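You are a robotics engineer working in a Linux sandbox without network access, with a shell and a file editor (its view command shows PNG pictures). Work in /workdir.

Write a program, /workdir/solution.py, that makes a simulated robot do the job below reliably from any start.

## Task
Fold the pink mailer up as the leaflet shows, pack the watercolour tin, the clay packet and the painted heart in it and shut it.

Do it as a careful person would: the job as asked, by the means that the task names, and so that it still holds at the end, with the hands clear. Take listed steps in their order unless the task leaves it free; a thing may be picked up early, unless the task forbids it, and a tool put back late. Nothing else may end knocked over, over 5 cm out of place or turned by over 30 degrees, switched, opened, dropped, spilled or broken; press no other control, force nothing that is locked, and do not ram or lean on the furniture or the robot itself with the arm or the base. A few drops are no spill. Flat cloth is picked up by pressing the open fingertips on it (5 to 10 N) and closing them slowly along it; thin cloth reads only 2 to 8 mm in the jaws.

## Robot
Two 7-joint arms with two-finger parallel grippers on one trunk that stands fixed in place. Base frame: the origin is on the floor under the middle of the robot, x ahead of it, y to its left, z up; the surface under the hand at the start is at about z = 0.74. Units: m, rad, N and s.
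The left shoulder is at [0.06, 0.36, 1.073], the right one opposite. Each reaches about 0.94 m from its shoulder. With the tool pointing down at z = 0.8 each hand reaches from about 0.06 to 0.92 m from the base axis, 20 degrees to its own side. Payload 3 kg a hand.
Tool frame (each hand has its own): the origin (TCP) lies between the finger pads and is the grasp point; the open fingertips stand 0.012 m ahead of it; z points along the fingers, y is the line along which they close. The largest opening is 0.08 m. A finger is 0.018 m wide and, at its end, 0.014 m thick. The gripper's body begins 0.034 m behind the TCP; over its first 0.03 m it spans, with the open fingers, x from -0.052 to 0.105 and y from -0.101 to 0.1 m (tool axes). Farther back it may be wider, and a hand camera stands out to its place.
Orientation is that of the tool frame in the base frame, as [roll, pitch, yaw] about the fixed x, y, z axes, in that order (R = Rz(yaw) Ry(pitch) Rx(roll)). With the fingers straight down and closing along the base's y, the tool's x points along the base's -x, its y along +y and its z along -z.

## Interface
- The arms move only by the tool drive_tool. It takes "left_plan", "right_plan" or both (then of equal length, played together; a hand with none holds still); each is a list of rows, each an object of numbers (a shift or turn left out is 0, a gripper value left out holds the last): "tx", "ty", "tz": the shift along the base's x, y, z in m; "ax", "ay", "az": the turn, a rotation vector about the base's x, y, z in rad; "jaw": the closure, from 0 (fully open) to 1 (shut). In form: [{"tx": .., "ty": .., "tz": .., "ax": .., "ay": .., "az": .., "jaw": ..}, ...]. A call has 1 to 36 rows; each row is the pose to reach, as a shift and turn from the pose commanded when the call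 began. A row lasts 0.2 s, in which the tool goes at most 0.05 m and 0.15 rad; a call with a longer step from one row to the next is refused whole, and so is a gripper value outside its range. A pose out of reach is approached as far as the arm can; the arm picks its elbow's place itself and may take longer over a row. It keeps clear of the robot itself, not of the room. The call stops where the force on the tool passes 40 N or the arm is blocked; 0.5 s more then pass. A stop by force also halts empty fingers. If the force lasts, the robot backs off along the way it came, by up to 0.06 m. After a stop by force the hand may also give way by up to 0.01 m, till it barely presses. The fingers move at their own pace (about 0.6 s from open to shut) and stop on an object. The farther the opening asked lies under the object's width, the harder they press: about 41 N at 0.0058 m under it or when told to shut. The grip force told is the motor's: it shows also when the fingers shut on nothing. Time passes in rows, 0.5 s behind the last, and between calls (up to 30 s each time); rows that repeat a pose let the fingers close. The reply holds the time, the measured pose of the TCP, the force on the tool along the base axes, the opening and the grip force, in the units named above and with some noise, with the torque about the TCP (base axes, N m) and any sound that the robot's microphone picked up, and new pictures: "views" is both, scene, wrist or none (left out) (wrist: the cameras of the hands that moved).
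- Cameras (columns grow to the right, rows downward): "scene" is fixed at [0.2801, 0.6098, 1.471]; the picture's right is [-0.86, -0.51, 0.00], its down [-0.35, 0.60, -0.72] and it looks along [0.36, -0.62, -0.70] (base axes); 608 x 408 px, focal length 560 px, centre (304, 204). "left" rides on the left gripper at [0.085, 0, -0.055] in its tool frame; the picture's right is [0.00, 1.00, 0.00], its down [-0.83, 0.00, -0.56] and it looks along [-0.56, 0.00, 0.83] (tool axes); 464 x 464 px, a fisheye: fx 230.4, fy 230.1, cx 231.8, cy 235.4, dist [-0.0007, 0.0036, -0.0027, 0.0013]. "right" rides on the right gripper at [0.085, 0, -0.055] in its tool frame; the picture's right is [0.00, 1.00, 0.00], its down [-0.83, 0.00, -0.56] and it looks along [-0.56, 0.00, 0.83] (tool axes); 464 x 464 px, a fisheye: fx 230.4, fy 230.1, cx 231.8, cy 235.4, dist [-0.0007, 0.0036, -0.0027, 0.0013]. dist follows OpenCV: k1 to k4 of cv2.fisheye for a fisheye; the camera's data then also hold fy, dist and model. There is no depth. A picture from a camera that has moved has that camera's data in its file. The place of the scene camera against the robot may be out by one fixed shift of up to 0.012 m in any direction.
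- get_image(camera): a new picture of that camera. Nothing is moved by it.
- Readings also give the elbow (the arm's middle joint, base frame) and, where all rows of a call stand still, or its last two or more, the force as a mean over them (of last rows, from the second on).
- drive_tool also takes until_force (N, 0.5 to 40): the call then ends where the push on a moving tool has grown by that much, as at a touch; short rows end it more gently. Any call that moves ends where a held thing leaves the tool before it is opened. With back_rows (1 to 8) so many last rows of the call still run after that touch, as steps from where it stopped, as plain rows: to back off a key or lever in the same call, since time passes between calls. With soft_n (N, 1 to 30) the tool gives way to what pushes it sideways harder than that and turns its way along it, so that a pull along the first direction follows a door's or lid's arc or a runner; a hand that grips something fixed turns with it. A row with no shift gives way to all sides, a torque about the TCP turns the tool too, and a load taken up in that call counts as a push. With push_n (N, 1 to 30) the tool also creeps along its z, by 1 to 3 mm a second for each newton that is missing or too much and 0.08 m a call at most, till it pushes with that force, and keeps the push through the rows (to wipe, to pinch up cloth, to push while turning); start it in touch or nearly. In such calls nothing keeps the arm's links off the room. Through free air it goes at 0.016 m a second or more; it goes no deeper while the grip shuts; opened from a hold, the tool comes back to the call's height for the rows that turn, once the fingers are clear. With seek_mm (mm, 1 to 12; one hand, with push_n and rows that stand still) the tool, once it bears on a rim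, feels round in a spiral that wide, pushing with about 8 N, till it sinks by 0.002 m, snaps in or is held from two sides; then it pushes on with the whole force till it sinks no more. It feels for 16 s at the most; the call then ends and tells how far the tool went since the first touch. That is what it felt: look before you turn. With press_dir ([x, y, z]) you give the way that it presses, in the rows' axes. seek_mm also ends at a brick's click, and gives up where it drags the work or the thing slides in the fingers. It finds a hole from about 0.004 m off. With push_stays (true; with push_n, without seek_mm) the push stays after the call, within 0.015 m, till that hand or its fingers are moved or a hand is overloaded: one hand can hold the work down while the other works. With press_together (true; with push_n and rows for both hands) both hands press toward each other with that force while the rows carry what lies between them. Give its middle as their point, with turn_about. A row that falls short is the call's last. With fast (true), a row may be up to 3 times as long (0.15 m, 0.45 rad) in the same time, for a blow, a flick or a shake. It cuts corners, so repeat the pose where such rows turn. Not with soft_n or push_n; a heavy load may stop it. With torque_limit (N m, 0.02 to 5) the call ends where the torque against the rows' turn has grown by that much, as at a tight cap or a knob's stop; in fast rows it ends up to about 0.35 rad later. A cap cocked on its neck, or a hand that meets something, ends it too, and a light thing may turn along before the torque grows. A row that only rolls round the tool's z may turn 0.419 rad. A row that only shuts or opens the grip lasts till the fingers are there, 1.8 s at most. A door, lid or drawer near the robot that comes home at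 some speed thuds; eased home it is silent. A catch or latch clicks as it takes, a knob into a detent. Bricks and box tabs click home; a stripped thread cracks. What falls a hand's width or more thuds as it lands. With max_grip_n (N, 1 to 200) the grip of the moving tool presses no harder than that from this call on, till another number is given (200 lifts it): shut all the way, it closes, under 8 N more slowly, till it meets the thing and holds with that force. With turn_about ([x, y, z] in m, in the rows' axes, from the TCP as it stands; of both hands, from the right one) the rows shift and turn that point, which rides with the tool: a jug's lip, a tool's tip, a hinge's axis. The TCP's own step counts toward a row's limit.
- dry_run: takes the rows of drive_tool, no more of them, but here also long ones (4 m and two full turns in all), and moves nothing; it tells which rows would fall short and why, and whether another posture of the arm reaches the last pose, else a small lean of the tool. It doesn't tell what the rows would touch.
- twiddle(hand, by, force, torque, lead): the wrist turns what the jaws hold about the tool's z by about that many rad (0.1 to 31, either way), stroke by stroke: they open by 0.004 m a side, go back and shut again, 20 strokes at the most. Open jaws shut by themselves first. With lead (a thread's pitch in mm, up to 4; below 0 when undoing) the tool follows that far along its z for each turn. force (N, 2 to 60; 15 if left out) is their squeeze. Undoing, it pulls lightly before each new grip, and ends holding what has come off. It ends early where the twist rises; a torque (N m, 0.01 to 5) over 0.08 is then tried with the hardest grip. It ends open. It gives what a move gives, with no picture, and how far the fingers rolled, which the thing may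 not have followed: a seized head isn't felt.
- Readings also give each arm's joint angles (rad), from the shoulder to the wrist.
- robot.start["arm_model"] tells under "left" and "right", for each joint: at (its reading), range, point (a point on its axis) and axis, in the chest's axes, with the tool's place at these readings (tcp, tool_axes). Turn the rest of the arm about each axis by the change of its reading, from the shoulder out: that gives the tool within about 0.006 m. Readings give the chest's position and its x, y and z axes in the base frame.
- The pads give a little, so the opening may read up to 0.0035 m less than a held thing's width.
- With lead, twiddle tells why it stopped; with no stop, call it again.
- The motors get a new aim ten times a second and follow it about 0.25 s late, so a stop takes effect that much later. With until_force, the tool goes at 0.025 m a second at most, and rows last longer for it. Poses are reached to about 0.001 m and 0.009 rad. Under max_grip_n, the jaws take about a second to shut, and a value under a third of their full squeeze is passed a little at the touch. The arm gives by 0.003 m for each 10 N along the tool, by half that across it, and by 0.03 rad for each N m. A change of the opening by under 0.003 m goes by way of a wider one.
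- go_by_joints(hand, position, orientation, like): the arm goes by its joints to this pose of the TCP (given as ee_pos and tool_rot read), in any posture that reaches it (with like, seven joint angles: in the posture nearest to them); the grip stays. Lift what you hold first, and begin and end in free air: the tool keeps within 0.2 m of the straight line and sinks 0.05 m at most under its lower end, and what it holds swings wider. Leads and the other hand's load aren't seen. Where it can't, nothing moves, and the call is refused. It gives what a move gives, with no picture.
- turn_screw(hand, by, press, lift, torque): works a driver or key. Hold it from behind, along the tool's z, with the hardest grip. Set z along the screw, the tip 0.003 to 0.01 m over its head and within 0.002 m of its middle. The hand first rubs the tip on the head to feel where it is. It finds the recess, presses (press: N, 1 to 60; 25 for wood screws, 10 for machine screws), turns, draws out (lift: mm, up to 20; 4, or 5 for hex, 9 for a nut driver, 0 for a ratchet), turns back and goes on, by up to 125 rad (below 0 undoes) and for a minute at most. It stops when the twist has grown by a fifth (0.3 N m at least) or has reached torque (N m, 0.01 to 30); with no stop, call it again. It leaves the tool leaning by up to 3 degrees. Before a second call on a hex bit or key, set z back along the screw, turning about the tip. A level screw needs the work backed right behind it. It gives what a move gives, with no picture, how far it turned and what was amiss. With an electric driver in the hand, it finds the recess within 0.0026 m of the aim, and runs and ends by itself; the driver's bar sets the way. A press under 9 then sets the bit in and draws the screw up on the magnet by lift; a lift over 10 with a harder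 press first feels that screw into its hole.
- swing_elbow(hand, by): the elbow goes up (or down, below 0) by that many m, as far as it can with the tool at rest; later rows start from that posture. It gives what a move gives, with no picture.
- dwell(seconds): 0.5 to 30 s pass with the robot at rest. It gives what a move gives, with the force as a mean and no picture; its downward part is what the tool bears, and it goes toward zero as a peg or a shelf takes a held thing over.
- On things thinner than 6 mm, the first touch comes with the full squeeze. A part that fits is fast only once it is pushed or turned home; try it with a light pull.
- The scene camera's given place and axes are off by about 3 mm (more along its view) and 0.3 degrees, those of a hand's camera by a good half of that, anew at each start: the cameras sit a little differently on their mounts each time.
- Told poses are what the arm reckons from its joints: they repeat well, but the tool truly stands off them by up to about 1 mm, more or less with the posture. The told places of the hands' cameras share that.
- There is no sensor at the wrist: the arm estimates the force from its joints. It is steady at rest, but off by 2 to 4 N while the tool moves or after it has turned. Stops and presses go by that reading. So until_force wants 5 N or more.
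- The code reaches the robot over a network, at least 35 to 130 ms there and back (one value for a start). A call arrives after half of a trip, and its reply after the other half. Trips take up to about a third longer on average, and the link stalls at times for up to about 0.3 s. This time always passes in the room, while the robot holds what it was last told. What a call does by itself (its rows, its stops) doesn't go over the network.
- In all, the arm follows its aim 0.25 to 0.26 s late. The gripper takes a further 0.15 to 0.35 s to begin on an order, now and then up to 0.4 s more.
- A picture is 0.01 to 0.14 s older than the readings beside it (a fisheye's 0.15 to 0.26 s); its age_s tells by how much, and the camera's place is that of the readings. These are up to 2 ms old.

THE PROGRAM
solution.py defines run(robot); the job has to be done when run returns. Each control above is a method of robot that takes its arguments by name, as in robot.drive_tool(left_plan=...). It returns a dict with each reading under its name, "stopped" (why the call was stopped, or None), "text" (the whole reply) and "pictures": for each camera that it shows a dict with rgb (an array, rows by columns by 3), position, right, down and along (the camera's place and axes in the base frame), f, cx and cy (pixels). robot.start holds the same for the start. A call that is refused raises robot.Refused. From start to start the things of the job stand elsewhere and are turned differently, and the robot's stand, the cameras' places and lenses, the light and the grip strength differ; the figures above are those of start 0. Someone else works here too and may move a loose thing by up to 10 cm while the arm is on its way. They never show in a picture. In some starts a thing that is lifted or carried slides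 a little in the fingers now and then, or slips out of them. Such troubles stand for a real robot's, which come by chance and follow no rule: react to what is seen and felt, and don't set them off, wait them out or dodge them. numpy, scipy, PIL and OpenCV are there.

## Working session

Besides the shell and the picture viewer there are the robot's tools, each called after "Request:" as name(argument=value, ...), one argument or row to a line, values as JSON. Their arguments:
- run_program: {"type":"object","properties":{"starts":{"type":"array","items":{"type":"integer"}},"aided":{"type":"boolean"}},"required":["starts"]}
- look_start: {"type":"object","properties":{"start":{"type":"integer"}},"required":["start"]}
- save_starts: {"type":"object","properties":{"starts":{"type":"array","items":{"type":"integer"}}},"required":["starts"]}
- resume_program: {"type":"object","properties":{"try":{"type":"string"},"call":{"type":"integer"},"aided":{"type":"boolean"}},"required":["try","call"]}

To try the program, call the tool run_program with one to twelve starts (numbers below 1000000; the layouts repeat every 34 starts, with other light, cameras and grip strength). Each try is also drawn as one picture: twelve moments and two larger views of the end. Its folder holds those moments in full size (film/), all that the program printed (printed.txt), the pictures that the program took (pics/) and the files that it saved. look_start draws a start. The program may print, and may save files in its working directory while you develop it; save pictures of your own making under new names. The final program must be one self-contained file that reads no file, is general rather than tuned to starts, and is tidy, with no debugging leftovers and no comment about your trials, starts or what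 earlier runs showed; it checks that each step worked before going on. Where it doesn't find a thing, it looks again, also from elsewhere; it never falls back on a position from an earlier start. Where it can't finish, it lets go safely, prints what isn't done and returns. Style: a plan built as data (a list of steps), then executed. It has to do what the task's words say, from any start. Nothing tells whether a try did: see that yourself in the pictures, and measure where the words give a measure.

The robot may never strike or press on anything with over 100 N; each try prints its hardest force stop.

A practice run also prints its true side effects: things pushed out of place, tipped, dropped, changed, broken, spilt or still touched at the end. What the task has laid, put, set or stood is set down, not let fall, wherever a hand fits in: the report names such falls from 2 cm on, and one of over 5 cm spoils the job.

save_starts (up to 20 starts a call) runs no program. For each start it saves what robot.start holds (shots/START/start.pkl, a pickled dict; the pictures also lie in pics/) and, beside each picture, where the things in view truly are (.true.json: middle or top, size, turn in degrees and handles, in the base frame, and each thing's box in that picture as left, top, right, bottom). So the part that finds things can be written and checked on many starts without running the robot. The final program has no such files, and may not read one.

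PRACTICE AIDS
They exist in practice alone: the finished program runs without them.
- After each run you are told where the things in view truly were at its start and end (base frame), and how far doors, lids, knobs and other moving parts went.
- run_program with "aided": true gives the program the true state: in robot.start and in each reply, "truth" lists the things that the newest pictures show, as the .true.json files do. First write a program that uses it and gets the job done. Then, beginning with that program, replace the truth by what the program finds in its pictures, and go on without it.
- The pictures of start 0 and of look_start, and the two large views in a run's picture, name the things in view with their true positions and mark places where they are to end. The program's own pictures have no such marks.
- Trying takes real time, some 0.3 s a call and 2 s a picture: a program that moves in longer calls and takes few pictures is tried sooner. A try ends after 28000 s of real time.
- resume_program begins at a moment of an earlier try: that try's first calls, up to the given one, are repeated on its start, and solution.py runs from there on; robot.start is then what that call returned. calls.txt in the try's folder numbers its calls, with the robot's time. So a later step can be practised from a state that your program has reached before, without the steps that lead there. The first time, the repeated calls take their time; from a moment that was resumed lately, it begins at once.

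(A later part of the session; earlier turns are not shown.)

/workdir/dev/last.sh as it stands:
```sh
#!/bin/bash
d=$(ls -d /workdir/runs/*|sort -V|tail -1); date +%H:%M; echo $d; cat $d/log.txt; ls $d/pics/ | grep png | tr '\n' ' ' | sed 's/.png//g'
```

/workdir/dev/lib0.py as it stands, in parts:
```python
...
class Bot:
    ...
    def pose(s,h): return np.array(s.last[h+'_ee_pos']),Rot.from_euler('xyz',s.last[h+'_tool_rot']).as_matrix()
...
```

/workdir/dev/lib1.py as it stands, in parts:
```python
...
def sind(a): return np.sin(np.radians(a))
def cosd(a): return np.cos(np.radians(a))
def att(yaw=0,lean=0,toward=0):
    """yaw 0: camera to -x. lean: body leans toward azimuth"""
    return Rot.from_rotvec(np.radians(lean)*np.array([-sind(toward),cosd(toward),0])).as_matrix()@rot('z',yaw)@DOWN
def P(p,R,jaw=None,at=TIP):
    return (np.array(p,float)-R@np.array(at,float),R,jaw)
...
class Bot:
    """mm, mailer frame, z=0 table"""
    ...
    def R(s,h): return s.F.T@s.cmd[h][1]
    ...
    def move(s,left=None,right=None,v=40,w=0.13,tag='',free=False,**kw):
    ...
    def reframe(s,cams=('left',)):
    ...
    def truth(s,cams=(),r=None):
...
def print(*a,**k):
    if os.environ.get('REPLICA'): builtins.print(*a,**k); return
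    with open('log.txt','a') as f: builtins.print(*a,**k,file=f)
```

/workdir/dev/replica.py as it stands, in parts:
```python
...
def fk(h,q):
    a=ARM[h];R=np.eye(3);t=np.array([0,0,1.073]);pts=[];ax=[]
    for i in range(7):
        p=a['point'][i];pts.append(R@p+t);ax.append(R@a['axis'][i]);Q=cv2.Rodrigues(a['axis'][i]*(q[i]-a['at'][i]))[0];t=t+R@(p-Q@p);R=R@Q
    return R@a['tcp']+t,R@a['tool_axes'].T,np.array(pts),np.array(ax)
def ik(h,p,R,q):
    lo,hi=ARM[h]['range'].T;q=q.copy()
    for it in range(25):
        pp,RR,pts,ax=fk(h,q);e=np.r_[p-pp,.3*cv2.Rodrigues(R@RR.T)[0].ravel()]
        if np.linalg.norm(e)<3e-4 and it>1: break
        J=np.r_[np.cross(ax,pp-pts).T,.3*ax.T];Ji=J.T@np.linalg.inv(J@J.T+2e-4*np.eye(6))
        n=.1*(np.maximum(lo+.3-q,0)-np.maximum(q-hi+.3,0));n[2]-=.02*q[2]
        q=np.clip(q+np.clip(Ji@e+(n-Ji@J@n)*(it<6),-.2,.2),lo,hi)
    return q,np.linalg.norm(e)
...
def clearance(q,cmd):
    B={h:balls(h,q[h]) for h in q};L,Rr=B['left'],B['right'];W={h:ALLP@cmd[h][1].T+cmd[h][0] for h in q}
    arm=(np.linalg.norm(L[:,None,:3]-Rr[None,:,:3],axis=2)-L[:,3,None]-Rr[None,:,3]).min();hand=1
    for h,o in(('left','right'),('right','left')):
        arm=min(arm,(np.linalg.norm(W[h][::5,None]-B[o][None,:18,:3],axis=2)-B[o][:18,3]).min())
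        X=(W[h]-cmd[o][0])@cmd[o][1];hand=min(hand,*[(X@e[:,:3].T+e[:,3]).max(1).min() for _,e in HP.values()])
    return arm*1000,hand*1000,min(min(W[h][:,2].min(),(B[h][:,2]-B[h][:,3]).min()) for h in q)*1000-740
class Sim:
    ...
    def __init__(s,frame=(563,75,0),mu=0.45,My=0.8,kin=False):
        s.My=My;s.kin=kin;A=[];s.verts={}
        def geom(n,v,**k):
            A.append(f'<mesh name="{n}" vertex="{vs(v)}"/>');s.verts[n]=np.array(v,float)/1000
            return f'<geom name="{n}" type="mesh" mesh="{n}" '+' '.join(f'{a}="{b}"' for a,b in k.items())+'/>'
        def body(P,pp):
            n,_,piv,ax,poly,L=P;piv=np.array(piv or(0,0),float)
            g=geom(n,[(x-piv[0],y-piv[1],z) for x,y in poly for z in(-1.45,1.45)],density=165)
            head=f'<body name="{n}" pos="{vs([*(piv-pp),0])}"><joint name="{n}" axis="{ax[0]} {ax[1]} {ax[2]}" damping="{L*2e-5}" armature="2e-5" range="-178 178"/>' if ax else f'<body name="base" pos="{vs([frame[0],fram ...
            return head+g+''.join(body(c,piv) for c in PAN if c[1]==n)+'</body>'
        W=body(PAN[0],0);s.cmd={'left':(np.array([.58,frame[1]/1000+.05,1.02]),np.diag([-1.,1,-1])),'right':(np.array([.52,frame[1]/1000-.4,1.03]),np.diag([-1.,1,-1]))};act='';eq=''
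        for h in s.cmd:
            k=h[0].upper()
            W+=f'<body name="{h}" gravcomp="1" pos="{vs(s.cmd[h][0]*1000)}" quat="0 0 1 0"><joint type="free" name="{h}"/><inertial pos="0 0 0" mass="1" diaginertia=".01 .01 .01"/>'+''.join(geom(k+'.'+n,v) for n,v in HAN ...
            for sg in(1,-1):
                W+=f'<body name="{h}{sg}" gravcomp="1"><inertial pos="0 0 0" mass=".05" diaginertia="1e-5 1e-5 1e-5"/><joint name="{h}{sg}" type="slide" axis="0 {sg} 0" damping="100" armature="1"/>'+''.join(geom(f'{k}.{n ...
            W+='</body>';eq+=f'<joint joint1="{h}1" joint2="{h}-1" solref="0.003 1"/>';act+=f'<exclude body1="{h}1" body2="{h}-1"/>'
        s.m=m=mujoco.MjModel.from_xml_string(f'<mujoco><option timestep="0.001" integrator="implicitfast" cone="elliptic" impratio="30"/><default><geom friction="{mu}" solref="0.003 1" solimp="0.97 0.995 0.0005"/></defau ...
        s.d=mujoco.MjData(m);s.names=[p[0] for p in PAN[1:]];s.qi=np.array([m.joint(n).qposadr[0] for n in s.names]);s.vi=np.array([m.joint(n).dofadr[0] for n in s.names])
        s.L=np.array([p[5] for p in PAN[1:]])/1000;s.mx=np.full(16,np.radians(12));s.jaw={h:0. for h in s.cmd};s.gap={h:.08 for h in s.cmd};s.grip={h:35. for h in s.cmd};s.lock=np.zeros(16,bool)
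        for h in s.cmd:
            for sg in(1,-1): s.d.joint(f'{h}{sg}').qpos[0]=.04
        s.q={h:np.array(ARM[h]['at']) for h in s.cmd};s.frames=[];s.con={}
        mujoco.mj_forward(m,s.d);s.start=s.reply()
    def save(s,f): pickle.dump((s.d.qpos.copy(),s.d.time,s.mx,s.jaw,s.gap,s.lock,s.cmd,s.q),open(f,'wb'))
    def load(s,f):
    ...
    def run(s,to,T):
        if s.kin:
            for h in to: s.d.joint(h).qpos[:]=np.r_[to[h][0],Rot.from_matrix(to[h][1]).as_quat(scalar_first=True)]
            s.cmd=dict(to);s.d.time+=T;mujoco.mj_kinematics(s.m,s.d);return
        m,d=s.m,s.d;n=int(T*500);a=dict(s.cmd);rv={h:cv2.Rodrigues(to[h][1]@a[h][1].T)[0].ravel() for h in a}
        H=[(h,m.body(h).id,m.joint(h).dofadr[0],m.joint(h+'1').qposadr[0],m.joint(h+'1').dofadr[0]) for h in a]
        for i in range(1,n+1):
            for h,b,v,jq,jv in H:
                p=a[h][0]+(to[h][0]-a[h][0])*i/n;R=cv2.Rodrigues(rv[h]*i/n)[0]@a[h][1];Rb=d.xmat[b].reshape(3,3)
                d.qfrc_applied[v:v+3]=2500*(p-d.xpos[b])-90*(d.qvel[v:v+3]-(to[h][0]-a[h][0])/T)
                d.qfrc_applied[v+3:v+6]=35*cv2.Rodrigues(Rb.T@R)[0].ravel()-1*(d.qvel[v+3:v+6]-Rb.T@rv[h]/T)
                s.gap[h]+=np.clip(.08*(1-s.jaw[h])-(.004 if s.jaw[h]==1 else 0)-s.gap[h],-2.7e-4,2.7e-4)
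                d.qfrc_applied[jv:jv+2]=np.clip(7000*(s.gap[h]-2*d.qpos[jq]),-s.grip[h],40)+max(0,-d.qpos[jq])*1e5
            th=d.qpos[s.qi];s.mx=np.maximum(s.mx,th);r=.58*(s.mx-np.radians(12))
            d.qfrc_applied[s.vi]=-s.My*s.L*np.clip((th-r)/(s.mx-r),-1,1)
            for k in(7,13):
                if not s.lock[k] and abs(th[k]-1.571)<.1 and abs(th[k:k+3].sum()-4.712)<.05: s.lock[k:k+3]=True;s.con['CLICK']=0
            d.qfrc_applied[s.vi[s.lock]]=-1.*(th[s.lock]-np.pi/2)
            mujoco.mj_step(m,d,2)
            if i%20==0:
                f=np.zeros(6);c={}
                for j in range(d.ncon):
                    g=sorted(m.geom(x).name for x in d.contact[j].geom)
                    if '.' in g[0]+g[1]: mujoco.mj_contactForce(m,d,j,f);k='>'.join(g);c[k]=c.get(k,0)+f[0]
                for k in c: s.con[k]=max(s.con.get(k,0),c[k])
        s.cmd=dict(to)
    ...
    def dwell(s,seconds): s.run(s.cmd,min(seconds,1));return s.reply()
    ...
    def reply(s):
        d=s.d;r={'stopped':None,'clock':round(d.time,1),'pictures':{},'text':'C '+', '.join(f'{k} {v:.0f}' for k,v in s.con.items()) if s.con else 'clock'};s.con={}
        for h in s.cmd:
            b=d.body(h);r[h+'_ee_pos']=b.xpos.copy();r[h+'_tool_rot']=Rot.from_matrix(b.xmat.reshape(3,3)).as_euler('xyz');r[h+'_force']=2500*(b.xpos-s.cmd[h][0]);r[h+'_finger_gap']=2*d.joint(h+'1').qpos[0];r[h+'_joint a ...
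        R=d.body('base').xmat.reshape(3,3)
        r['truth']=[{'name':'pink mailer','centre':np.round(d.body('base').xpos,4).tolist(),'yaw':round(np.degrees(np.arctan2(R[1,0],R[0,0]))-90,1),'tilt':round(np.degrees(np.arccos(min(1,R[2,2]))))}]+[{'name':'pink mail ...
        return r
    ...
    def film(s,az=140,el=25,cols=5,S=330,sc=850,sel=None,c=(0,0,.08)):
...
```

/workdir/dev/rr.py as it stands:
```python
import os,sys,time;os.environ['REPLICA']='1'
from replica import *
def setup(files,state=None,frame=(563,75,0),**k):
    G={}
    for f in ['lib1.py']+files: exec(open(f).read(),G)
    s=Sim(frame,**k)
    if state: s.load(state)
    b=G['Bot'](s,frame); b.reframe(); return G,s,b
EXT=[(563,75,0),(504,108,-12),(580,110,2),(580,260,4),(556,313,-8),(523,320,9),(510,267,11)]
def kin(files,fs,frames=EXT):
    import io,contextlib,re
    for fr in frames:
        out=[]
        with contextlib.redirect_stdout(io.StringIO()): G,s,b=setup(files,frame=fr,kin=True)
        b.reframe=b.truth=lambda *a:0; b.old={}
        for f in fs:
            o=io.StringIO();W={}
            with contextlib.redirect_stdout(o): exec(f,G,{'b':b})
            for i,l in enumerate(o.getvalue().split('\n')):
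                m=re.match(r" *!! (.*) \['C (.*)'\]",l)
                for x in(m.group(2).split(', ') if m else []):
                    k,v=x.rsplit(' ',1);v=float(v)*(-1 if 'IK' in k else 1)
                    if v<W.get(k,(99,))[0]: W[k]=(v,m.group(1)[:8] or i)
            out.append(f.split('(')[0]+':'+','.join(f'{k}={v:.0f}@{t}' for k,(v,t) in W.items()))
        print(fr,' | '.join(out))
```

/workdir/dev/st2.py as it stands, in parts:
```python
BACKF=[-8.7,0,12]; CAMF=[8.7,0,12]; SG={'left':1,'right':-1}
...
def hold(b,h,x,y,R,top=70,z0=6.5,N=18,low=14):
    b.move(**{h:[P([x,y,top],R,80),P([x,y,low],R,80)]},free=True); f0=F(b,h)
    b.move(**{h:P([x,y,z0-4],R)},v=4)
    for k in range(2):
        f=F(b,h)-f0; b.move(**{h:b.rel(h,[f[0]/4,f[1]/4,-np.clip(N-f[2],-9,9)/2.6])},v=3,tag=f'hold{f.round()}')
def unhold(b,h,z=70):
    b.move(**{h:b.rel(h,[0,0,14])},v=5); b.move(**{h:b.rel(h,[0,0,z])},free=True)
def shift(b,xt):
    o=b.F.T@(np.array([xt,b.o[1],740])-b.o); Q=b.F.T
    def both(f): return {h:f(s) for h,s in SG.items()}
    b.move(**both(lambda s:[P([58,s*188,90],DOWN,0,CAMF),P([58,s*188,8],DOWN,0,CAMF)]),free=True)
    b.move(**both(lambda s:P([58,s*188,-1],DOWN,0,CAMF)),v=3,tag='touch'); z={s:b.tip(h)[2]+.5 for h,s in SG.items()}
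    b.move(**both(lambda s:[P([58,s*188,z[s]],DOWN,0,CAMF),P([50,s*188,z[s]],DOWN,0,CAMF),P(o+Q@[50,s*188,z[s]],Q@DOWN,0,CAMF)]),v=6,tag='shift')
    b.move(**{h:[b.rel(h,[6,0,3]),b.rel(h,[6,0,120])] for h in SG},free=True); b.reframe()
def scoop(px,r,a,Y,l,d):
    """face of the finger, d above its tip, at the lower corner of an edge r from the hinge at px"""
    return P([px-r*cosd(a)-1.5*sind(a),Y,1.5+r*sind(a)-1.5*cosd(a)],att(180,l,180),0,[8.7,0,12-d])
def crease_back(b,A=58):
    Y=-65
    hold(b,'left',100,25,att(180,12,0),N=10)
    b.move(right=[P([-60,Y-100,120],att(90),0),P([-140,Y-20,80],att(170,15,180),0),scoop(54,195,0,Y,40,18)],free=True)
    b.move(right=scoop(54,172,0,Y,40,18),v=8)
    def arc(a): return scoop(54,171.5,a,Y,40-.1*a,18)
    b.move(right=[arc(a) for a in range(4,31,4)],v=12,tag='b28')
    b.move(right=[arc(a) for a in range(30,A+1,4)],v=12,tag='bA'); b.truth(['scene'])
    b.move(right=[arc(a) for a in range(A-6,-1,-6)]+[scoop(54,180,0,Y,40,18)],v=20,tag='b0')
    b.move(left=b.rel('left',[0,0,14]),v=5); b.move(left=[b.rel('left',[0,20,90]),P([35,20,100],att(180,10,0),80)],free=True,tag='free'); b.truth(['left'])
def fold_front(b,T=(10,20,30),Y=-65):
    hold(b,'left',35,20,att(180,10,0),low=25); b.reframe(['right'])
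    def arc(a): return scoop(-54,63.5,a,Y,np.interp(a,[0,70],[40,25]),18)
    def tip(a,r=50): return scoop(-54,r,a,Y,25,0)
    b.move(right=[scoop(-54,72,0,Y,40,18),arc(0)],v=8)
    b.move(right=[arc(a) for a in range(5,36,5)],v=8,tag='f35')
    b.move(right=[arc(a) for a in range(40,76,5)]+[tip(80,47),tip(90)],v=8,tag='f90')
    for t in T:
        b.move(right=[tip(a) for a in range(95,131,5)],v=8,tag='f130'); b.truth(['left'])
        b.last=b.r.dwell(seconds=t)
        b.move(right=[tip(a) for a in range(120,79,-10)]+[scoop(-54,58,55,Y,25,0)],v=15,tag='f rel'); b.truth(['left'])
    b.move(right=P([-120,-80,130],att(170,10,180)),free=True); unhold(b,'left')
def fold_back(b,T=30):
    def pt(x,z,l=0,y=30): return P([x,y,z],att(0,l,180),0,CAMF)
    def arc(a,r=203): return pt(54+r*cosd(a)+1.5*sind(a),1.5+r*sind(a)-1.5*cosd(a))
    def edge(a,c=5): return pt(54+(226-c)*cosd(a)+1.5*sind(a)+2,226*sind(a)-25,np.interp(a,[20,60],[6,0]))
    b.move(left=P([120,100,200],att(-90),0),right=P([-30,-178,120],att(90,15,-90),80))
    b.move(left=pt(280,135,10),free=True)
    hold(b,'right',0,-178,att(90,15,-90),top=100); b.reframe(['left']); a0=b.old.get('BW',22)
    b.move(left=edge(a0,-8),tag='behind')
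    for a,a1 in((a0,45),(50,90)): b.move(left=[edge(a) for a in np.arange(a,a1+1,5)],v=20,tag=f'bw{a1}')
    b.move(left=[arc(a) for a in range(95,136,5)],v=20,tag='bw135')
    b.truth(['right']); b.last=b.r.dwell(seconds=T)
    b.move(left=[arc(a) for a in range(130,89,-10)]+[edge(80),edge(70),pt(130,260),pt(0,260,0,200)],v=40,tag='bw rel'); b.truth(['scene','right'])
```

Request:
run_program(
  starts=[0],
  aided=true,
)

```text
start 0: the program ran to its end; ended at 156 s after 55 calls; force stops 0; side effects: gift box right inner is still touched; picture: runs/017_start0/film.png
truly, at the start (base frame, m): pink mailer middle [0.563, 0.075, 0.741], turned -90.0 degrees; watercolour tin middle [0.635, -0.308, 0.754], turned -91.0 degrees; pink mailer inside top [0.567, 0.075, 0.743], turned -90.0 degrees; clay packet middle [0.55, -0.301, 0.754], turned -100.0 degrees; painted heart middle [0.465, -0.294, 0.754], turned -85.0 degrees; pink mailer back wall middle [0.649, 0.075, 0.741], turned to -0.0 degrees (shut 90.0, open 0.0); pink mailer left outer wall middle [0.563, 0.195, 0.741], turned to -0.0 degrees (shut 90.0, open 0.0); pink mailer left back ear middle [0.647, 0.184, 0.741], turned to 0.0 degrees (shut 90.0, open 0.0); pink mailer left wall top middle [0.563, 0.23, 0.741], turned to 0.0 degrees (shut 90.0, open 0.0); pink mailer front wall middle [0.478, 0.075, 0.741], turned to 0.0 degrees (shut 90.0, open 0.0); pink mailer left front ear middle [0.479, 0.184, 0.741], turned to -0.0 degrees (shut 90.0, open 0.0); gift board middle [0.55, -0.301, 0.743], turned -95.0 degrees; pink mailer lid middle [0.732, 0.075, 0.741], turned to -0.0 degrees (shut 90.0, open 0.0); pink mailer left lid wing middle [0.733, 0.175, 0.741], turned to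 0.0 degrees (shut 90.0, open 0.0); pink mailer left inner wall middle [0.563, 0.264, 0.741], turned to 0.0 degrees (shut 90.0, open 0.0); pink mailer right back ear middle [0.647, -0.034, 0.741], turned to 0.0 degrees (shut 90.0, open 0.0)
truly, at the end (base frame, m): pink mailer middle [0.535, 0.069, 0.742], turned -75.0 degrees; pink mailer inside top [0.539, 0.07, 0.743], turned -75.0 degrees; painted heart middle [0.465, -0.294, 0.754], turned -85.0 degrees; pink mailer right front ear middle [0.496, -0.054, 0.768], turned to -0.0 degrees (shut 90.0, open 0.0); pink mailer right wall top middle [0.574, -0.081, 0.741], turned to -0.8 degrees (shut 90.0, open 0.0); pink mailer right inner wall middle [0.583, -0.114, 0.741], turned to 0.8 degrees (shut 90.0, open 0.0); pink mailer right outer wall middle [0.565, -0.047, 0.742], turned to -0.0 degrees (shut 90.0, open 0.0); pink mailer right back ear middle [0.626, -0.02, 0.769], turned to 0.0 degrees (shut 90.0, open 0.0); pink mailer front wall middle [0.468, 0.051, 0.769], turned to 60.8 degrees (shut 90.0, open 0.0); pink mailer left lid wing middle [0.596, 0.188, 0.851], turned to 0.3 degrees (shut 90.0, open 0.0); gift board middle [0.55, -0.301, 0.743], turned -95.0 degrees; pink mailer right lid wing middle [0.647, -0.005, 0.851], turned to 0.1 degrees (shut 90.0, open 0.0); pink mailer back wall middle [0.599, 0.085, 0.771], turned to 67.6 degrees (shut 90.0, open 0.0); pink mailer tuck flap middle [0.639, 0.096, 0.929], turned to 1.5 degrees (shut 90.0, open 0.0); pink mailer lid middle [0.622, 0.092, 0.851], turned to 9.1 degrees (shut 90.0, open 0.0); pink mailer left back ear middle [0.571, 0.19, 0.769], turned to 0.1 degrees (shut 90.0, open 0.0)
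truly, parts that move: pink mailer back wall turns from 90 (shut) to 0 (open) degrees: -0 at the start, -0 to 119.9 on the way, 67.6 at the end; pink mailer left outer wall turns from 90 (shut) to 0 (open) degrees: -0 at the start, -0 to 1.8 on the way, 0.2 at the end; pink mailer left back ear turns from 90 (shut) to 0 (open) degrees: 0 at the start, 0 to 0.1 on the way, 0.1 at the end; pink mailer left wall top turns from 90 (shut) to 0 (open) degrees: 0 at the start, -0.1 to 0 on the way, -0.1 at the end; pink mailer front wall turns from 90 (shut) to 0 (open) degrees: 0 at the start, 0 to 104.5 on the way, 60.8 at the end; pink mailer left front ear turns from 90 (shut) to 0 (open) degrees: -0 at the start, -0 to -0 on the way, -0 at the end; pink mailer lid turns from 90 (shut) to 0 (open) degrees: -0 at the start, -1 to 22.9 on the way, 9.1 at the end; pink mailer left lid wing turns from 90 (shut) to 0 (open) degrees: 0 at the start, 0 to 0.3 on the way, 0.3 at the end
```

```bash
/workdir/dev/last.sh | uniq
```

```text
22:27
/workdir/runs/017_start0
     frame [563.  75.] 0.0
touch t=4.5 | l e[-0.5  1.   1.5] F[-2 -1  4] g0.0 | r e[-0.4 -0.7  2. ] F[-3 -2  5] g0.0
shift t=8.2 | l e[-0.6  0.6  0.3] F[ 0 -1  0] g0.0 | r e[-0.4 -0.8 -0.4] F[-1  0  0] g0.0
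     T [-71   0   0   0   0] 
     frame [492.   75.3] 0.0
hold[-1. -0.  6.] t=18.1 | l e[ 0.5 -0.2  3.8] F[-4  0  9] g80.0
hold[0. 1. 8.] t=18.9 | l e[ 0.6 -0.4  4.4] F[-5  1 12] g80.0
b28 t=29.2 | r e[-2.  -0.6  0.7] F[-4 -4 -1] g0.0
     T [ 6  0 30  0 22] BW=14 FW=5 LID=8
bA t=31.7 | r e[-0.4 -0.3  0.7] F[-1 -1 -3] g0.0
     T [28  0 56  0 59] BW=51 FW=4
     T [28  0 56  0 59] 
b0 t=34.8 | r e[ 0.1  0.1 -0.4] F[ 1 -2  0] g0.0
     T [ 5  0 20  0 21] BW=20 FW=1 LID=1
free t=37.7 | l e[0. 0. 0.] F[-3  0  0] g80.0
     T [ 4  0 20  0 20] 
hold[-1.  2.  6.] t=42.2 | l e[ 1.  -1.3  5.6] F[-7  2 14] g80.0
hold[-2.  2. 14.] t=43.2 | l e[ 1.4 -1.9  7.1] F[-6  0 16] g80.0
     frame [492.8  75. ] 0.6
f35 t=46.7 | r e[-4.  -0.7  0.1] F[-10  -7  -2] g0.0
     T [3 0 8 0 9] FW=9 LO=2 RO=2
f90 t=49.6 | r e[-1.9  0.3  0.5] F[-4 -4 -1] g0.0
     T [4 0 4 0 5] BW=19 FW=75
   !! f130 ['right hand out of reach, approached as far as the arm can: row 5 (row 5: the arm would meet the other arm; short by 0.004 m and 0.0 rad)']
   !! off f130 right 18.877094235738184 0.005068697588599297
f130 t=51.2 | r e[0. 0. 0.] F[-2 -3  0] g0.0
     T [4 0 4 0 4] FW=101
     T [4 0 4 0 4] 
   !! f rel ['right hand out of reach, approached as far as the arm can: row 1 (row 1: the arm would meet the other arm; short by 0.01 m and 0.0 rad)']
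   !! off f rel right 49.116049288858946 0.005068697588599297
f rel t=63.1 | r e[0. 0. 0.] F[-2 -4  0] g0.0
     T [4 0 0 0 0] FW=104
     T [4 0 0 0 0] 
   !! f130 ['right hand out of reach, approached as far as the arm can: row 6 (row 6: the arm would meet the other arm; short by 0.006 m and 0.0 rad)']
   !! off f130 right 18.27192068120839 0.0030561637929875075
f130 t=65.2 | r e[0. 0. 0.] F[-2 -2  0] g0.0
     T [4 0 0 0 0] 
   !! f rel ['right hand out of reach, approached as far as the arm can: row 1 (row 1: the arm would meet the other arm; short by 0.01 m and 0.0 rad)']
   !! off f rel right 49.41234720014577 0.0030561637929875075
f rel t=96.8 | r e[0. 0. 0.] F[-1 -3  0] g0.0
     T [3 0 0 0 0] 
   !!  ['right hand out of reach, approached as far as the arm can: row 1 (row 1: the arm would meet the other arm; short by 0.037 m and 0.105 rad)']
   !! off  right 111.27237121789005 0.31528066473573857
hold[-1.  2.  6.] t=110.6 | r e[ 1.6 -0.5  5.4] F[-2 -4 14] g79.2
     T [50 -8  0 11  0] FW=61 RO=-0
hold[-3. -0. 13.] t=111.5 | r e[ 2.5 -0.5  6.9] F[-2 -3 17] g79.1
     T [50 -8  0 11  0] 
     frame [543.1  68.3] 12.1
behind t=113.0 | l e[-0.6  0.6 -0.5] F[-1  1 -1] g0.0
     T  BW=15 LID=-1
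bw45 t=114.9 | l e[3.7 2.9 4.7] F[6 3 5] g0.0
     T [-3  0  0  1  0] BW=33 LID=10 TK=5
bw90 t=117.5 | l e[0.  0.8 0. ] F[ 2 -1  1] g0.0
     T [-6  1  0  2  0] BW=71 LO=0 LID=23 TK=3
bw135 t=120.2 | l e[-0.1  0.6 -0.1] F[0 0 1] g0.0
     T [-8  2  0  3  0] BW=119 LID=20
     T [-8  2  0  3  0] 
bw rel t=155.6 | l e[ 0.4  0.4 -0.4] F[0 0 0] g0.0
     T [-8  2  0  3  0] BW=68 LID=9 TK=2
     T [-8  2  0  3  0] 
000_left 000_right 000_scene 006_left 018_scene 023_left 029_right 035_left 039_left 041_left 045_left 057_left 063_right 067_scene 068_right 
```

```bash
cd /workdir/dev; cat > qq.py <<'E'
import sys,json,glob
from replica import *
np.set_printoptions(precision=2,suppress=True,linewidth=200)
d=sorted(glob.glob('/workdir/runs/*'))[-1]
for l in open(d+'/q.txt'):
    t,c,a,b=json.loads(l);q={'left':np.array(a),'right':np.array(b)}
    cl=np.array(clearance(q,{h:fk(h,q[h])[:2] for h in q}))
    if t in sys.argv[1:] or cl[0]<20 or cl[1]<8: print(t,c,q['left'],q['right'],cl.round())
E
python qq.py touch b28 bA f35 f90 f130 behind bw135
```

```text
touch 4.5 [ 0.16  0.65  0.01  2.07 -0.    0.42  0.17] [ 0.26  0.74  0.14  1.9  -0.19  0.52  0.54] [233. 173.  46.]
b28 29.2 [-0.06  0.81  0.51  1.84 -0.42  0.8  -2.46] [ 0.56  0.37  0.33  2.41 -1.74  0.59 -0.69] [133.  97.  46.]
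bA 31.7 [-0.06  0.81  0.51  1.84 -0.42  0.8  -2.46] [ 0.44  0.26  0.31  2.34 -1.41  0.46 -1.14] [74. 64. 46.]
f35 46.7 [-0.04  0.69  0.51  2.09 -0.43  0.64 -2.37] [ 0.55  0.49  0.31  2.36 -1.78  0.55 -0.67] [91. 60. 36.]
f90 49.6 [-0.04  0.69  0.51  2.08 -0.43  0.63 -2.37] [ 0.44  0.45  0.31  2.32 -1.48  0.4  -1.06] [46. 34. 48.]
f130 51.2 [-0.04  0.69  0.51  2.08 -0.43  0.63 -2.37] [ 0.43  0.47  0.3   2.28 -1.47  0.4  -1.1 ] [33. 21. 48.]
f130 65.2 [-0.04  0.69  0.51  2.08 -0.44  0.63 -2.37] [ 0.43  0.47  0.3   2.28 -1.47  0.4  -1.09] [34. 21. 47.]
 100.2 [-0.14  0.52  0.63  2.14 -0.33  0.77 -2.43] [ 0.43  0.47  0.3   2.28 -1.47  0.4  -1.09] [55.  6. 74.]
behind 113.0 [ 0.27  1.06  0.    1.13 -0.06  0.86  0.51] [-0.1   0.61  0.49  2.4  -0.34  0.09 -0.96] [279. 169.  37.]
bw135 120.2 [ 0.46  0.11  0.15  2.44 -0.02  0.59  0.84] [-0.1   0.61  0.48  2.4  -0.34  0.1  -0.95] [81. 76. 37.]
```

```bash
cd /workdir/dev; python - <<'E'
s=open('replica.py').read()
s=s.replace(";n[2]-=.02*q[2]","").replace("-B[o][:18,3]).min())","-B[o][:18,3]).min()-.03)").replace('range="-178 178"','range="-30 131"').replace("r=.58*(s.mx","r=.62*(s.mx")
s=s.replace("    def save(s,f)","""    def pose(s,**A):
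        for k,a in A.items():
            i=s.names.index(k.replace('_',' '));s.d.qpos[s.qi[i]]=np.radians(a);s.mx[i]=np.radians(a/.62+12)
        mujoco.mj_forward(s.m,s.d);s.start=s.reply()
    def save(s,f)""")
open('replica.py','w').write(s)
s=open('st2.py').read()
s=s.replace("100,25,att(180,12,0),N=10","90,25,att(180,12,0),N=15")
a=s.index("    b.move(right=[arc(a) for a in range(40,76,5)]");e=s.index("def fold_back")
s=s[:a]+'''    b.move(right=[arc(a) for a in range(40,76,5)]+[tip(80,47),tip(85)],v=8,tag='f85')
    b.move(right=[tip(70),tip(55),scoop(-54,75,35,Y,25,0)],v=15,tag='f rel')
    b.move(right=P([-130,-100,110],att(160,10,180)),free=True); unhold(b,'left')
'''+s[e:]
s=s.replace("def fold_front(b,T=(10,20,30),Y=-65)","def crease_front(b,Y=-65)").replace("scoop(-54,63.5,a,","scoop(-54,64.5+a*.04*(a<50),a,")
s=s.replace("def edge(a,c=5)","def edge(a,c=3)").replace("range(95,136,5)],v=20,tag='bw135')","range(95,141,5)]+[arc(143)],v=20,tag='bw143')").replace("T=30","T=10").replace("pt(0,260,0,200)","pt(60,280,0,200),pt(-130,150,0,60)")
s+='''def fold_front(b,T=10,Y=10):
    def pt(x,z,l=10): return P([x,Y,z],att(0,l,180),0,BACKF)
    def arc(a,r=45): return pt(-54-r*cosd(a)-1.5*sind(a),1.5+r*sind(a)-1.5*cosd(a))
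    Y=30;b.reframe(['left'])
    b.move(left=[pt(-128,70),pt(-120,12)],v=25)
    b.move(left=[pt(-100,14),pt(-80,30),arc(90)],v=8,tag='fw90')
    b.move(left=[arc(a) for a in range(95,131,5)]+[arc(132)],v=8,tag='fw132'); b.truth(['left'])
    b.last=b.r.dwell(seconds=T)
    b.move(left=[arc(a) for a in range(120,69,-10)]+[pt(-95,50),pt(-100,100)],v=15,tag='fw rel'); b.truth(['scene','right'])
def poke(c,n,R):
    m=R.T@np.array(n,float); return P(c,R,0,[8.7*np.tanh(4*m[0]),14*np.tanh(4*m[1]),12])
def ear(b,h,f,T=6,E=138):
    """f=-1 front, +1 back"""
    s=SG[h]
    def at(e,r=36,z=None):
        n=np.array([-f*cosd(e),-s*sind(e),0]); c=np.array([f*(57-r*sind(e)),s*(85+r*cosd(e)),z or (24 if f<0 else 34)])-1.5*n
        if f<0: return poke(c,n,att(0,8,s*(180-min(e,90))))
        y=np.interp(e,[30,125],[90,20]); return poke(c,n,att(-s*y,33,s*(180-y)))
    b.move(**{h:[at(-35,z=90),at(-35)] if f<0 else [P([0,s*170,100],att(-s*60,20,s*110),0),at(-25,80,80),at(-25,80),at(-35)]},free=True,tag='at ear')
    b.move(**{h:[at(e) for e in range(-20,71,10)]},v=10,tag='e70')
    b.move(**{h:[at(e) for e in range(80,E,10)]+[at(E)]},v=10,tag='e138'); b.truth([h])
    b.last=b.r.dwell(seconds=T)
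    b.move(**{h:[at(e) for e in range(120,49,-15)]+[at(45,z=60 if f>0 else 90),P([0,s*160,100],att(-s*45,15,s*120),0)]},v=20,tag='e rel'); b.truth([h])
def ears(b):
    ear(b,'left',-1); ear(b,'left',1)
    hold(b,'left',0,178,att(-90,15,90)); unhold(b,'right',100); b.reframe(['right'])
    ear(b,'right',-1); ear(b,'right',1); unhold(b,'left',100)
'''
open('st2.py','w').write(s)
from rr import *
G,s,b=setup(['st2.py'],frame=(496,75,0)); s.pose(front_wall=80,back_wall=80,lid=8)
b.move(left=G['P']([-100,30,100],G['DOWN'],0)); G['hold'](b,'right',0,-178,G['att'](90,15,-90),top=100); s.frames=[]
G['ear'](b,'left',-1);G['ear'](b,'left',1); s.film(cols=4,az=120,el=35)
E
```

```text
     frame [496.  75.] 0.0
   !!  ['C ARM 13']
   !!  ['C ARM 11, R.f+>right inner wall 5, R.f->right inner wall 6']
   !! hold[-0.  0.  7.] ['C ARM 10, R.f+>right inner wall 10, R.f->right inner wall 12']
hold[-0.  0.  7.] t=7.6 | r e[-0. -0.  6.] F[ 0  0 15] g80.0
     T  BW=79 FW=80 LID=8
   !! hold[-0.  0. 15.] ['C ARM 10, R.f+>right inner wall 12, R.f->right inner wall 13']
hold[-0.  0. 15.] t=8.3 | r e[-0.  -0.   7.1] F[ 0  0 18] g79.9
   !! at ear ['C R.f+>right inner wall 12, R.f->right inner wall 13']
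at ear t=9.6 | l e[0. 0. 0.] F[0 0 0] g-0.5
   !! e70 ['C R.f+>right inner wall 12, R.f->right inner wall 13, L.f->left front ear 9']
e70 t=12.7 | l e[-0.5  0.8  0.1] F[-1  2  0] g-0.5
     T [12 -4  3 -4  2] FW=97 LO=-5 LFE=37
   !! e138 ['C L.f->left front ear 8, R.f+>right inner wall 13, R.f->right inner wall 13, L.f->front wall 4']
e138 t=14.6 | l e[-0.2  0.  -0. ] F[0 0 0] g-0.5
     T [ 32 -11   0 -10   0] FW=90 LO=0 LFE=17
     T [ 32 -11   0 -10   0] 
   !! e rel ['C L.f->front wall 1, R.f+>right inner wall 12, R.f->right inner wall 13']
e rel t=19.3 | l e[ 0. -0.  0.] F[0 0 0] g-0.5
     T [ 32 -11   0 -10   0] FW=80
     T [ 32 -11   0 -10   0] 
   !! at ear ['C R.f+>right inner wall 8, R.f->right inner wall 12']
at ear t=22.2 | l e[0. 0. 0.] F[0 0 0] g-0.5
     T [ 32 -11   0 -10   0] 
   !! e70 ['C R.f+>right inner wall 12, R.f->right inner wall 13, L.f->left front ear 1']
e70 t=25.5 | l e[ 0.1 -0.   0.1] F[0 0 0] g-0.5
     T [ 32 -11   0 -10   0] FW=74 LFE=12
   !! e138 ['C L.f->left front ear 1, R.f+>right inner wall 12, R.f->right inner wall 17, lim6 left 0, IK left 19, L.body>left front ear 1, L.body>front wall 16, L.f->front wall 17, R.pad+>right inner wall 7']
e138 t=28.4 | l e[-0.2  2.7  4.2] F[ 0  7 10] g-0.5
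     T [ 20 -16   1  -6   1] FW=104 LO=-3 LT=2 LFE=17
     T [ 20 -16   1  -6   1] 
   !! e rel ['C IK left 17, lim6 left 0, L.body>front wall 10, L.f->front wall 7, R.pad+>right inner wall 9, R.f->right inner wall 14, L.f->left front ear 4, L.body>left front ear 0']
e rel t=33.3 | l e[ 0. -0.  0.] F[0 0 0] g-0.5
     T [ 21 -16   0  -6   0] FW=80 LO=0 LT=-0
     T [ 21 -16   0  -6   0] 
```

```bash
cd /workdir/dev; python - <<'E' 2>&1 | sed 's/R\.[a-z]*[+-]>right inner wall [0-9]*,* *//g' | grep -v "\['C '\]" | uniq
s=open('st2.py').read()
a=s.index("def poke");e=s.index("    b.move(**{h:[at(e) for e in range(-20,71")
s=s[:a]+'''def poke(c,n,R):
    m=R.T@np.array(n,float); return P(c,R,0,[8.7*np.tanh(6*m[0]),14*np.tanh(6*m[1]),12])
def ear(b,h,f,T=6,E=138):
    """f=-1 front, +1 back"""
    s=SG[h]
    def at(e,r=None,z=None):
        r=r or np.interp(e,[50,110],[40,33]); z=z or (24 if f<0 else np.interp(e,[25,65],[16,34]))
        n=np.array([-f*cosd(e),-s*sind(e),0]); c=np.array([f*(57-r*sind(e)),s*(85+r*cosd(e)),z])-1.5*n
        if e<20: n=np.array([-f*cosd(20),-s*sind(20),0])
        if f<0: return poke(c,n,att(0,8,180))
        y=np.interp(e,[45,125],[90,25]); return poke(c,n,att(-s*y,np.interp(e,[60,125],[30,16]),s*(180-y)))
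    b.move(**{h:[at(-35,50,90),at(-35,50)] if f<0 else [P([0,s*170,100],att(-s*60,20,s*110),0),at(-25,80,80),at(-25,80),at(-30,47)]},free=True,tag='at ear')
'''+s[e:]
open('st2.py','w').write(s)
from rr import *
G,s,b=setup(['st2.py'],frame=(496,75,0),mu=.6); s.pose(front_wall=80,back_wall=80,lid=8)
b.move(left=G['P']([-100,90,100],G['DOWN'],0)); G['hold'](b,'right',0,-178,G['att'](90,15,-90),top=100); s.frames=[]
G['ear'](b,'left',-1);G['ear'](b,'left',1); s.film(cols=4,az=120,el=35)
E
```

```text
     frame [496.  75.] 0.0
hold[-0.  0.  7.] t=7.6 | r e[-0. -0.  6.] F[ 0  0 15] g80.0
     T  BW=79 FW=80 LID=8
hold[-0.  0. 15.] t=8.3 | r e[-0.  -0.   7.1] F[ 0  0 18] g80.0
at ear t=9.6 | l e[0. 0. 0.] F[0 0 0] g-0.5
   !! e70 ['C L.f->left front ear 12, L.body>front wall 4']
e70 t=12.3 | l e[-0.6  2.2  0.5] F[-2  6  1] g-0.5
     T [10 -4  4 -3  2] FW=98 LO=-6 LT=2 LI=1 LFE=41
   !! e138 ['C L.f->left front ear 18, L.body>front wall 3, L.f->front wall 3']
e138 t=14.2 | l e[-0.1  0.  -0. ] F[0 0 0] g-0.5
     T [ 30 -13   0 -10   0] FW=86 LO=-0 LT=-0 LI=-0 LFE=18
     T [ 30 -13   0 -10   0] 
   !! e rel ['C L.f->front wall 2, ']
e rel t=18.9 | l e[ 0. -0.  0.] F[0 0 0] g-0.5
     T [ 31 -13   0 -10   0] FW=80
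     T [ 31 -13   0 -10   0] 
at ear t=21.6 | l e[0. 0. 0.] F[0 0 0] g-0.5
     T [ 31 -13   0 -10   0] 
   !! e70 ['C L.f->left front ear 1']
e70 t=24.7 | l e[ 0. -0.  0.] F[0 0 0] g-0.5
     T [ 31 -13   0 -10   0] FW=77 LFE=15
   !! e138 ['C L.f->left front ear 1']
e138 t=27.6 | l e[ 0. -0.  0.] F[0 0 0] g-0.5
     T [ 31 -13   0 -10   0] FW=80 LFE=18
     T [ 31 -13   0 -10   0] 
   !! e rel ['C L.f->left front ear 0']
e rel t=32.7 | l e[-0. -0.  0.] F[0 0 0] g-0.5
     T [ 31 -13   0 -10   0] 
```

```bash
cd /workdir/dev; python - <<'E' 2>&1 | sed 's/R\.[a-z]*[+-]>right inner wall [0-9]*,* *//g' | grep -v "\['C '\]" | grep -v " t=" | uniq
s=open('st2.py').read()
s=s.replace("b.move(**{h:[at(e) for e in range(-20,71,10)]},v=10,tag='e70')","[b.move(**{h:at(e)},v=10,tag=f'e{e}') for e in range(-20,71,10)]; return")
open('/tmp/t.py','w').write(s)
from rr import *
G,s,b=setup(['/tmp/t.py'],frame=(496,75,0),mu=.6); s.pose(front_wall=80,back_wall=80,lid=8)
b.move(left=G['P']([-100,90,100],G['DOWN'],0)); G['hold'](b,'right',0,-178,G['att'](90,15,-90),top=100); s.frames=[]
G['ear'](b,'left',-1); s.film(cols=4,az=100,el=15,sc=1500,c=(-.03,.09,.04),sel=slice(3,11))
E
```

```text
     frame [496.  75.] 0.0
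     T  BW=79 FW=80 LID=8
   !! e0 ['C L.f->left front ear 0']
     T  FW=83
   !! e10 ['C L.f->left front ear 1, ']
     T  FW=87 LFE=6
   !! e20 ['C L.f->left front ear 1, ']
     T  FW=90 LFE=13
   !! e30 ['C L.f->left front ear 1, ']
     T [ 2 -1  0 -1  0] FW=92 LFE=19
   !! e40 ['C L.f->left front ear 2, ']
     T [ 3 -1  1 -1  1] FW=95 LFE=26
   !! e50 ['C L.f->left front ear 5, ']
     T [ 4 -1  2 -2  1] FW=97 LO=-4 LFE=33
   !! e60 ['C L.f->left front ear 10, ']
     T [ 8 -2  3 -2  2] LO=-5 LFE=36
   !! e70 ['C L.f->left front ear 10, ']
     T [12 -4  4 -4  2] 
```

View /workdir/pics/z.png

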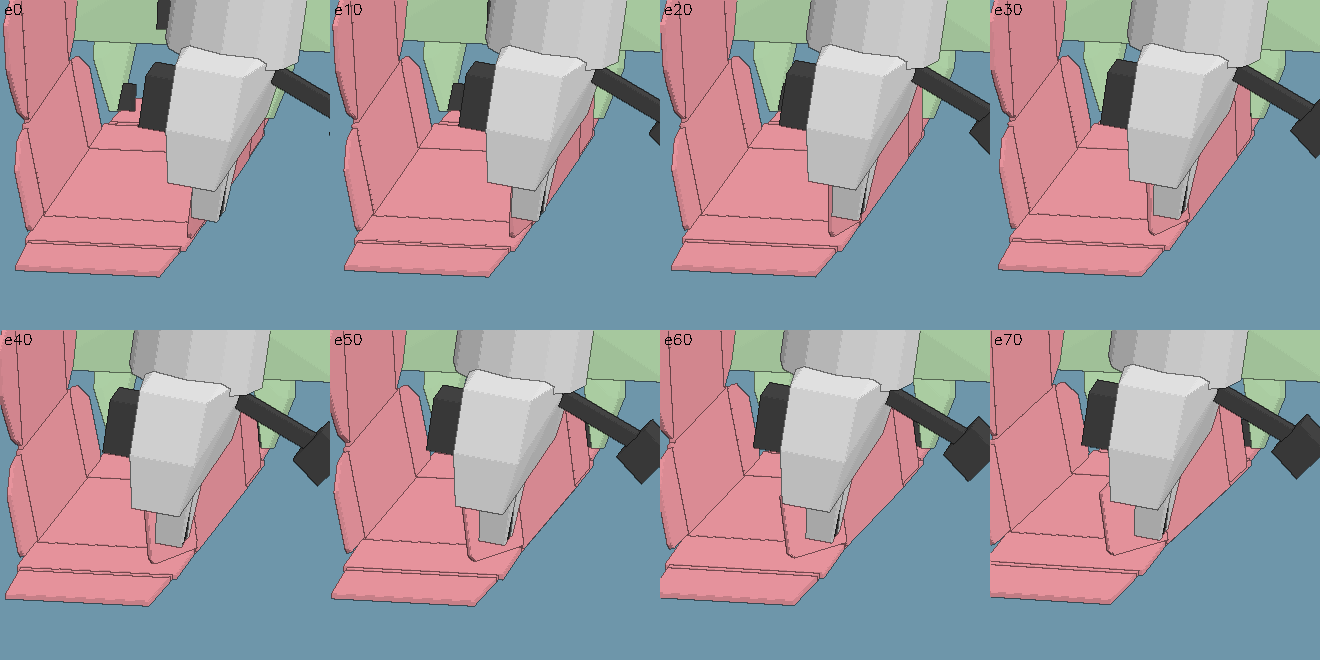

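```bash
cd /workdir/dev; python - <<'E' 2>&1 | sed 's/R\.[a-z]*[+-]>right inner wall [0-9]*,* *//g' | grep -v "\['C '\]" | grep -v " t=" | uniq
s=open('st2.py').read()
a=s.index("def ear(");e=s.index("def ears")
s=s[:a]+'''def ear(b,h,f,T=6,E=138):
    """f=-1 front, +1 back"""
    s=SG[h]
    def at(e,r=None,z=None):
        r=r or np.interp(e,[50,110],[40,36]); z=z or np.interp(e,[25,65],[14,34])
        n=np.array([-f*cosd(e),-s*sind(e),0]); c=np.array([f*(56-r*sind(e)),s*(85+r*cosd(e)),z])-1.5*n
        if e<20: n=np.array([-f*cosd(20),-s*sind(20),0])
        y=np.interp(e,[45,125],[90,25]); return poke(c,n,att(-s*y,np.interp(e,[60,125],[30,16]),s*(180-y)))
    b.move(**{h:[P([f*30,s*175,100],att(-s*80,25,s*95),0),at(-20,80,80),at(-20,80),at(-30,47)]},free=True,tag='at ear')
    b.move(**{h:[at(e) for e in range(-20,31,10)]},v=10,tag='e30'); b.truth([h])
    b.move(**{h:[at(e) for e in range(40,71,10)]},v=10,tag='e70')
    b.move(**{h:[at(e) for e in range(80,E,10)]+[at(E)]},v=10,tag='e138'); b.truth([h])
    b.last=b.r.dwell(seconds=T)
    b.move(**{h:[at(e) for e in range(120,49,-15)]+[P([f*15,s*160,70],att(-s*80,25,s*95),0)]},v=20,tag='e rel'); b.truth([h])
'''+s[e:]
open('st2.py','w').write(s)
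s=open('replica.py').read(); s=s.replace('impratio="30"','impratio="300"'); open('replica.py','w').write(s)
from rr import *
G,s,b=setup(['st2.py'],frame=(496,75,0),mu=.6); s.pose(front_wall=80,back_wall=80,lid=8)
b.move(left=G['P']([-100,90,100],G['DOWN'],0)); G['hold'](b,'right',0,-178,G['att'](90,15,-90),top=100); s.frames=[]
G['ear'](b,'left',-1);G['ear'](b,'left',1)
E
cat lib1.py st2.py - > ../solution.py <<'E'
def run(robot):
    b=Bot(robot); b.reframe(()); shift(b,493); crease_back(b,66); crease_front(b); fold_back(b); fold_front(b); b.reframe(['scene']); ears(b)
E
```

```text
     frame [496.  75.] 0.0
     T  BW=79 FW=80 LID=8
   !! e30 ['C L.f+>left front ear 1']
     T  FW=89 LFE=29
   !! e70 ['C L.f+>left front ear 2, ']
     T [1 0 3 0 2] FW=82 RO=1 LFE=68
   !! e138 ['C L.f->left front ear 7']
     T [1 0 0 0 0] FW=67 RO=-0 LFE=134
     T [1 0 0 0 0] 
   !! e rel ['C L.f->left front ear 2']
     T [1 0 0 0 0] FW=80 LFE=76
     T [1 0 0 0 0] 
   !! e30 ['C L.bbox>left lid wing 1, L.f->left back ear 1']
     T [-1  0  1  0  1] BW=92 LBE=27
     T [-1  0  1  0  1] 
   !! e70 ['C L.bbox>left lid wing 5, L.f->left back ear 2, L.f+>left outer wall 2, L.f->left outer wall 3']
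     T [-3  0 14  1  6] BW=89 LO=-7 RO=1 RT=3 RI=2 LBE=61 LW=1
   !! e138 ['C L.bbox>left lid wing 4, L.f->left back ear 4, L.f->left outer wall 3, L.body>left front ear 9']
     T [-4  0  2  1  2] BW=65 LO=-1 RT=-1 LBE=133 LW=-0
     T [-4  0  2  1  2] 
   !! e rel ['C L.f->left back ear 1, ']
     T [-3  0  0  1  0] BW=79 RO=-0 LBE=76
     T [-3  0  0  1  0] 
```

Request:
run_program(
  starts=[0],
  aided=true,
)

```text
start 0: the program ran to its end; ended at 210 s after 101 calls; force stops 0; side effects: none; picture: runs/018_start0/film.png
truly, at the start (base frame, m): pink mailer middle [0.563, 0.075, 0.741], turned -90.0 degrees; watercolour tin middle [0.635, -0.308, 0.754], turned -91.0 degrees; pink mailer inside top [0.567, 0.075, 0.743], turned -90.0 degrees; clay packet middle [0.55, -0.301, 0.754], turned -100.0 degrees; painted heart middle [0.465, -0.294, 0.754], turned -85.0 degrees; pink mailer back wall middle [0.649, 0.075, 0.741], turned to -0.0 degrees (shut 90.0, open 0.0); pink mailer left outer wall middle [0.563, 0.195, 0.741], turned to -0.0 degrees (shut 90.0, open 0.0); pink mailer left back ear middle [0.647, 0.184, 0.741], turned to 0.0 degrees (shut 90.0, open 0.0); pink mailer left wall top middle [0.563, 0.23, 0.741], turned to 0.0 degrees (shut 90.0, open 0.0); pink mailer front wall middle [0.478, 0.075, 0.741], turned to 0.0 degrees (shut 90.0, open 0.0); pink mailer left front ear middle [0.479, 0.184, 0.741], turned to -0.0 degrees (shut 90.0, open 0.0); gift board middle [0.55, -0.301, 0.743], turned -95.0 degrees; pink mailer lid middle [0.732, 0.075, 0.741], turned to -0.0 degrees (shut 90.0, open 0.0); pink mailer left lid wing middle [0.733, 0.175, 0.741], turned to 0.0 degrees (shut 90.0, open 0.0); pink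 mailer left inner wall middle [0.563, 0.264, 0.741], turned to 0.0 degrees (shut 90.0, open 0.0); pink mailer right back ear middle [0.647, -0.034, 0.741], turned to 0.0 degrees (shut 90.0, open 0.0)
truly, at the end (base frame, m): pink mailer middle [0.522, 0.069, 0.741], turned -97.0 degrees; pink mailer inside top [0.526, 0.068, 0.743], turned -97.0 degrees; painted heart middle [0.465, -0.294, 0.754], turned -85.0 degrees; pink mailer right wall top middle [0.503, -0.085, 0.742], turned to -0.4 degrees (shut 90.0, open 0.0); pink mailer right inner wall middle [0.499, -0.119, 0.742], turned to 0.4 degrees (shut 90.0, open 0.0); pink mailer right back ear middle [0.557, -0.029, 0.779], turned to 72.3 degrees (shut 90.0, open 0.0); pink mailer right outer wall middle [0.507, -0.05, 0.742], turned to 0.0 degrees (shut 90.0, open 0.0); pink mailer right front ear middle [0.452, -0.017, 0.778], turned to 67.7 degrees (shut 90.0, open 0.0); pink mailer right lid wing middle [0.614, -0.044, 0.845], turned to 0.2 degrees (shut 90.0, open 0.0); pink mailer left inner wall middle [0.546, 0.256, 0.742], turned to 0.3 degrees (shut 90.0, open 0.0); pink mailer left wall top middle [0.542, 0.222, 0.742], turned to -0.3 degrees (shut 90.0, open 0.0); pink mailer left back ear middle [0.58, 0.153, 0.779], turned to 76.4 degrees (shut 90.0, open 0.0); pink mailer left lid wing middle [0.638, 0.155, 0.846], turned to 1.4 degrees (shut 90.0, open 0.0); pink mailer left outer wall middle [0.537, 0.188, 0.742], turned to 0.0 degrees (shut 90.0, open 0.0); pink mailer left front ear middle [0.469, 0.182, 0.771], turned to 29.0 degrees (shut 90.0, open 0.0); pink mailer back wall middle [0.59, 0.06, 0.77], turned to 63.5 degrees (shut 90.0, open 0.0)
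truly, parts that move: pink mailer back wall turns from 90 (shut) to 0 (open) degrees: -0 at the start, -0 to 135.5 on the way, 63.5 at the end; pink mailer left outer wall turns from 90 (shut) to 0 (open) degrees: -0 at the start, -0.8 to 2.7 on the way, 0 at the end; pink mailer left back ear turns from 90 (shut) to 0 (open) degrees: 0 at the start, -1.4 to 131.2 on the way, 76.4 at the end; pink mailer left wall top turns from 90 (shut) to 0 (open) degrees: 0 at the start, -0.4 to 0.2 on the way, -0.3 at the end; pink mailer front wall turns from 90 (shut) to 0 (open) degrees: 0 at the start, 0 to 86.1 on the way, 39.7 at the end; pink mailer left front ear turns from 90 (shut) to 0 (open) degrees: -0 at the start, -0 to 71.1 on the way, 29 at the end; pink mailer lid turns from 90 (shut) to 0 (open) degrees: -0 at the start, -0.3 to 10.2 on the way, 1.1 at the end; pink mailer left lid wing turns from 90 (shut) to 0 (open) degrees: 0 at the start, 0 to 1.5 on the way, 1.4 at the end
```

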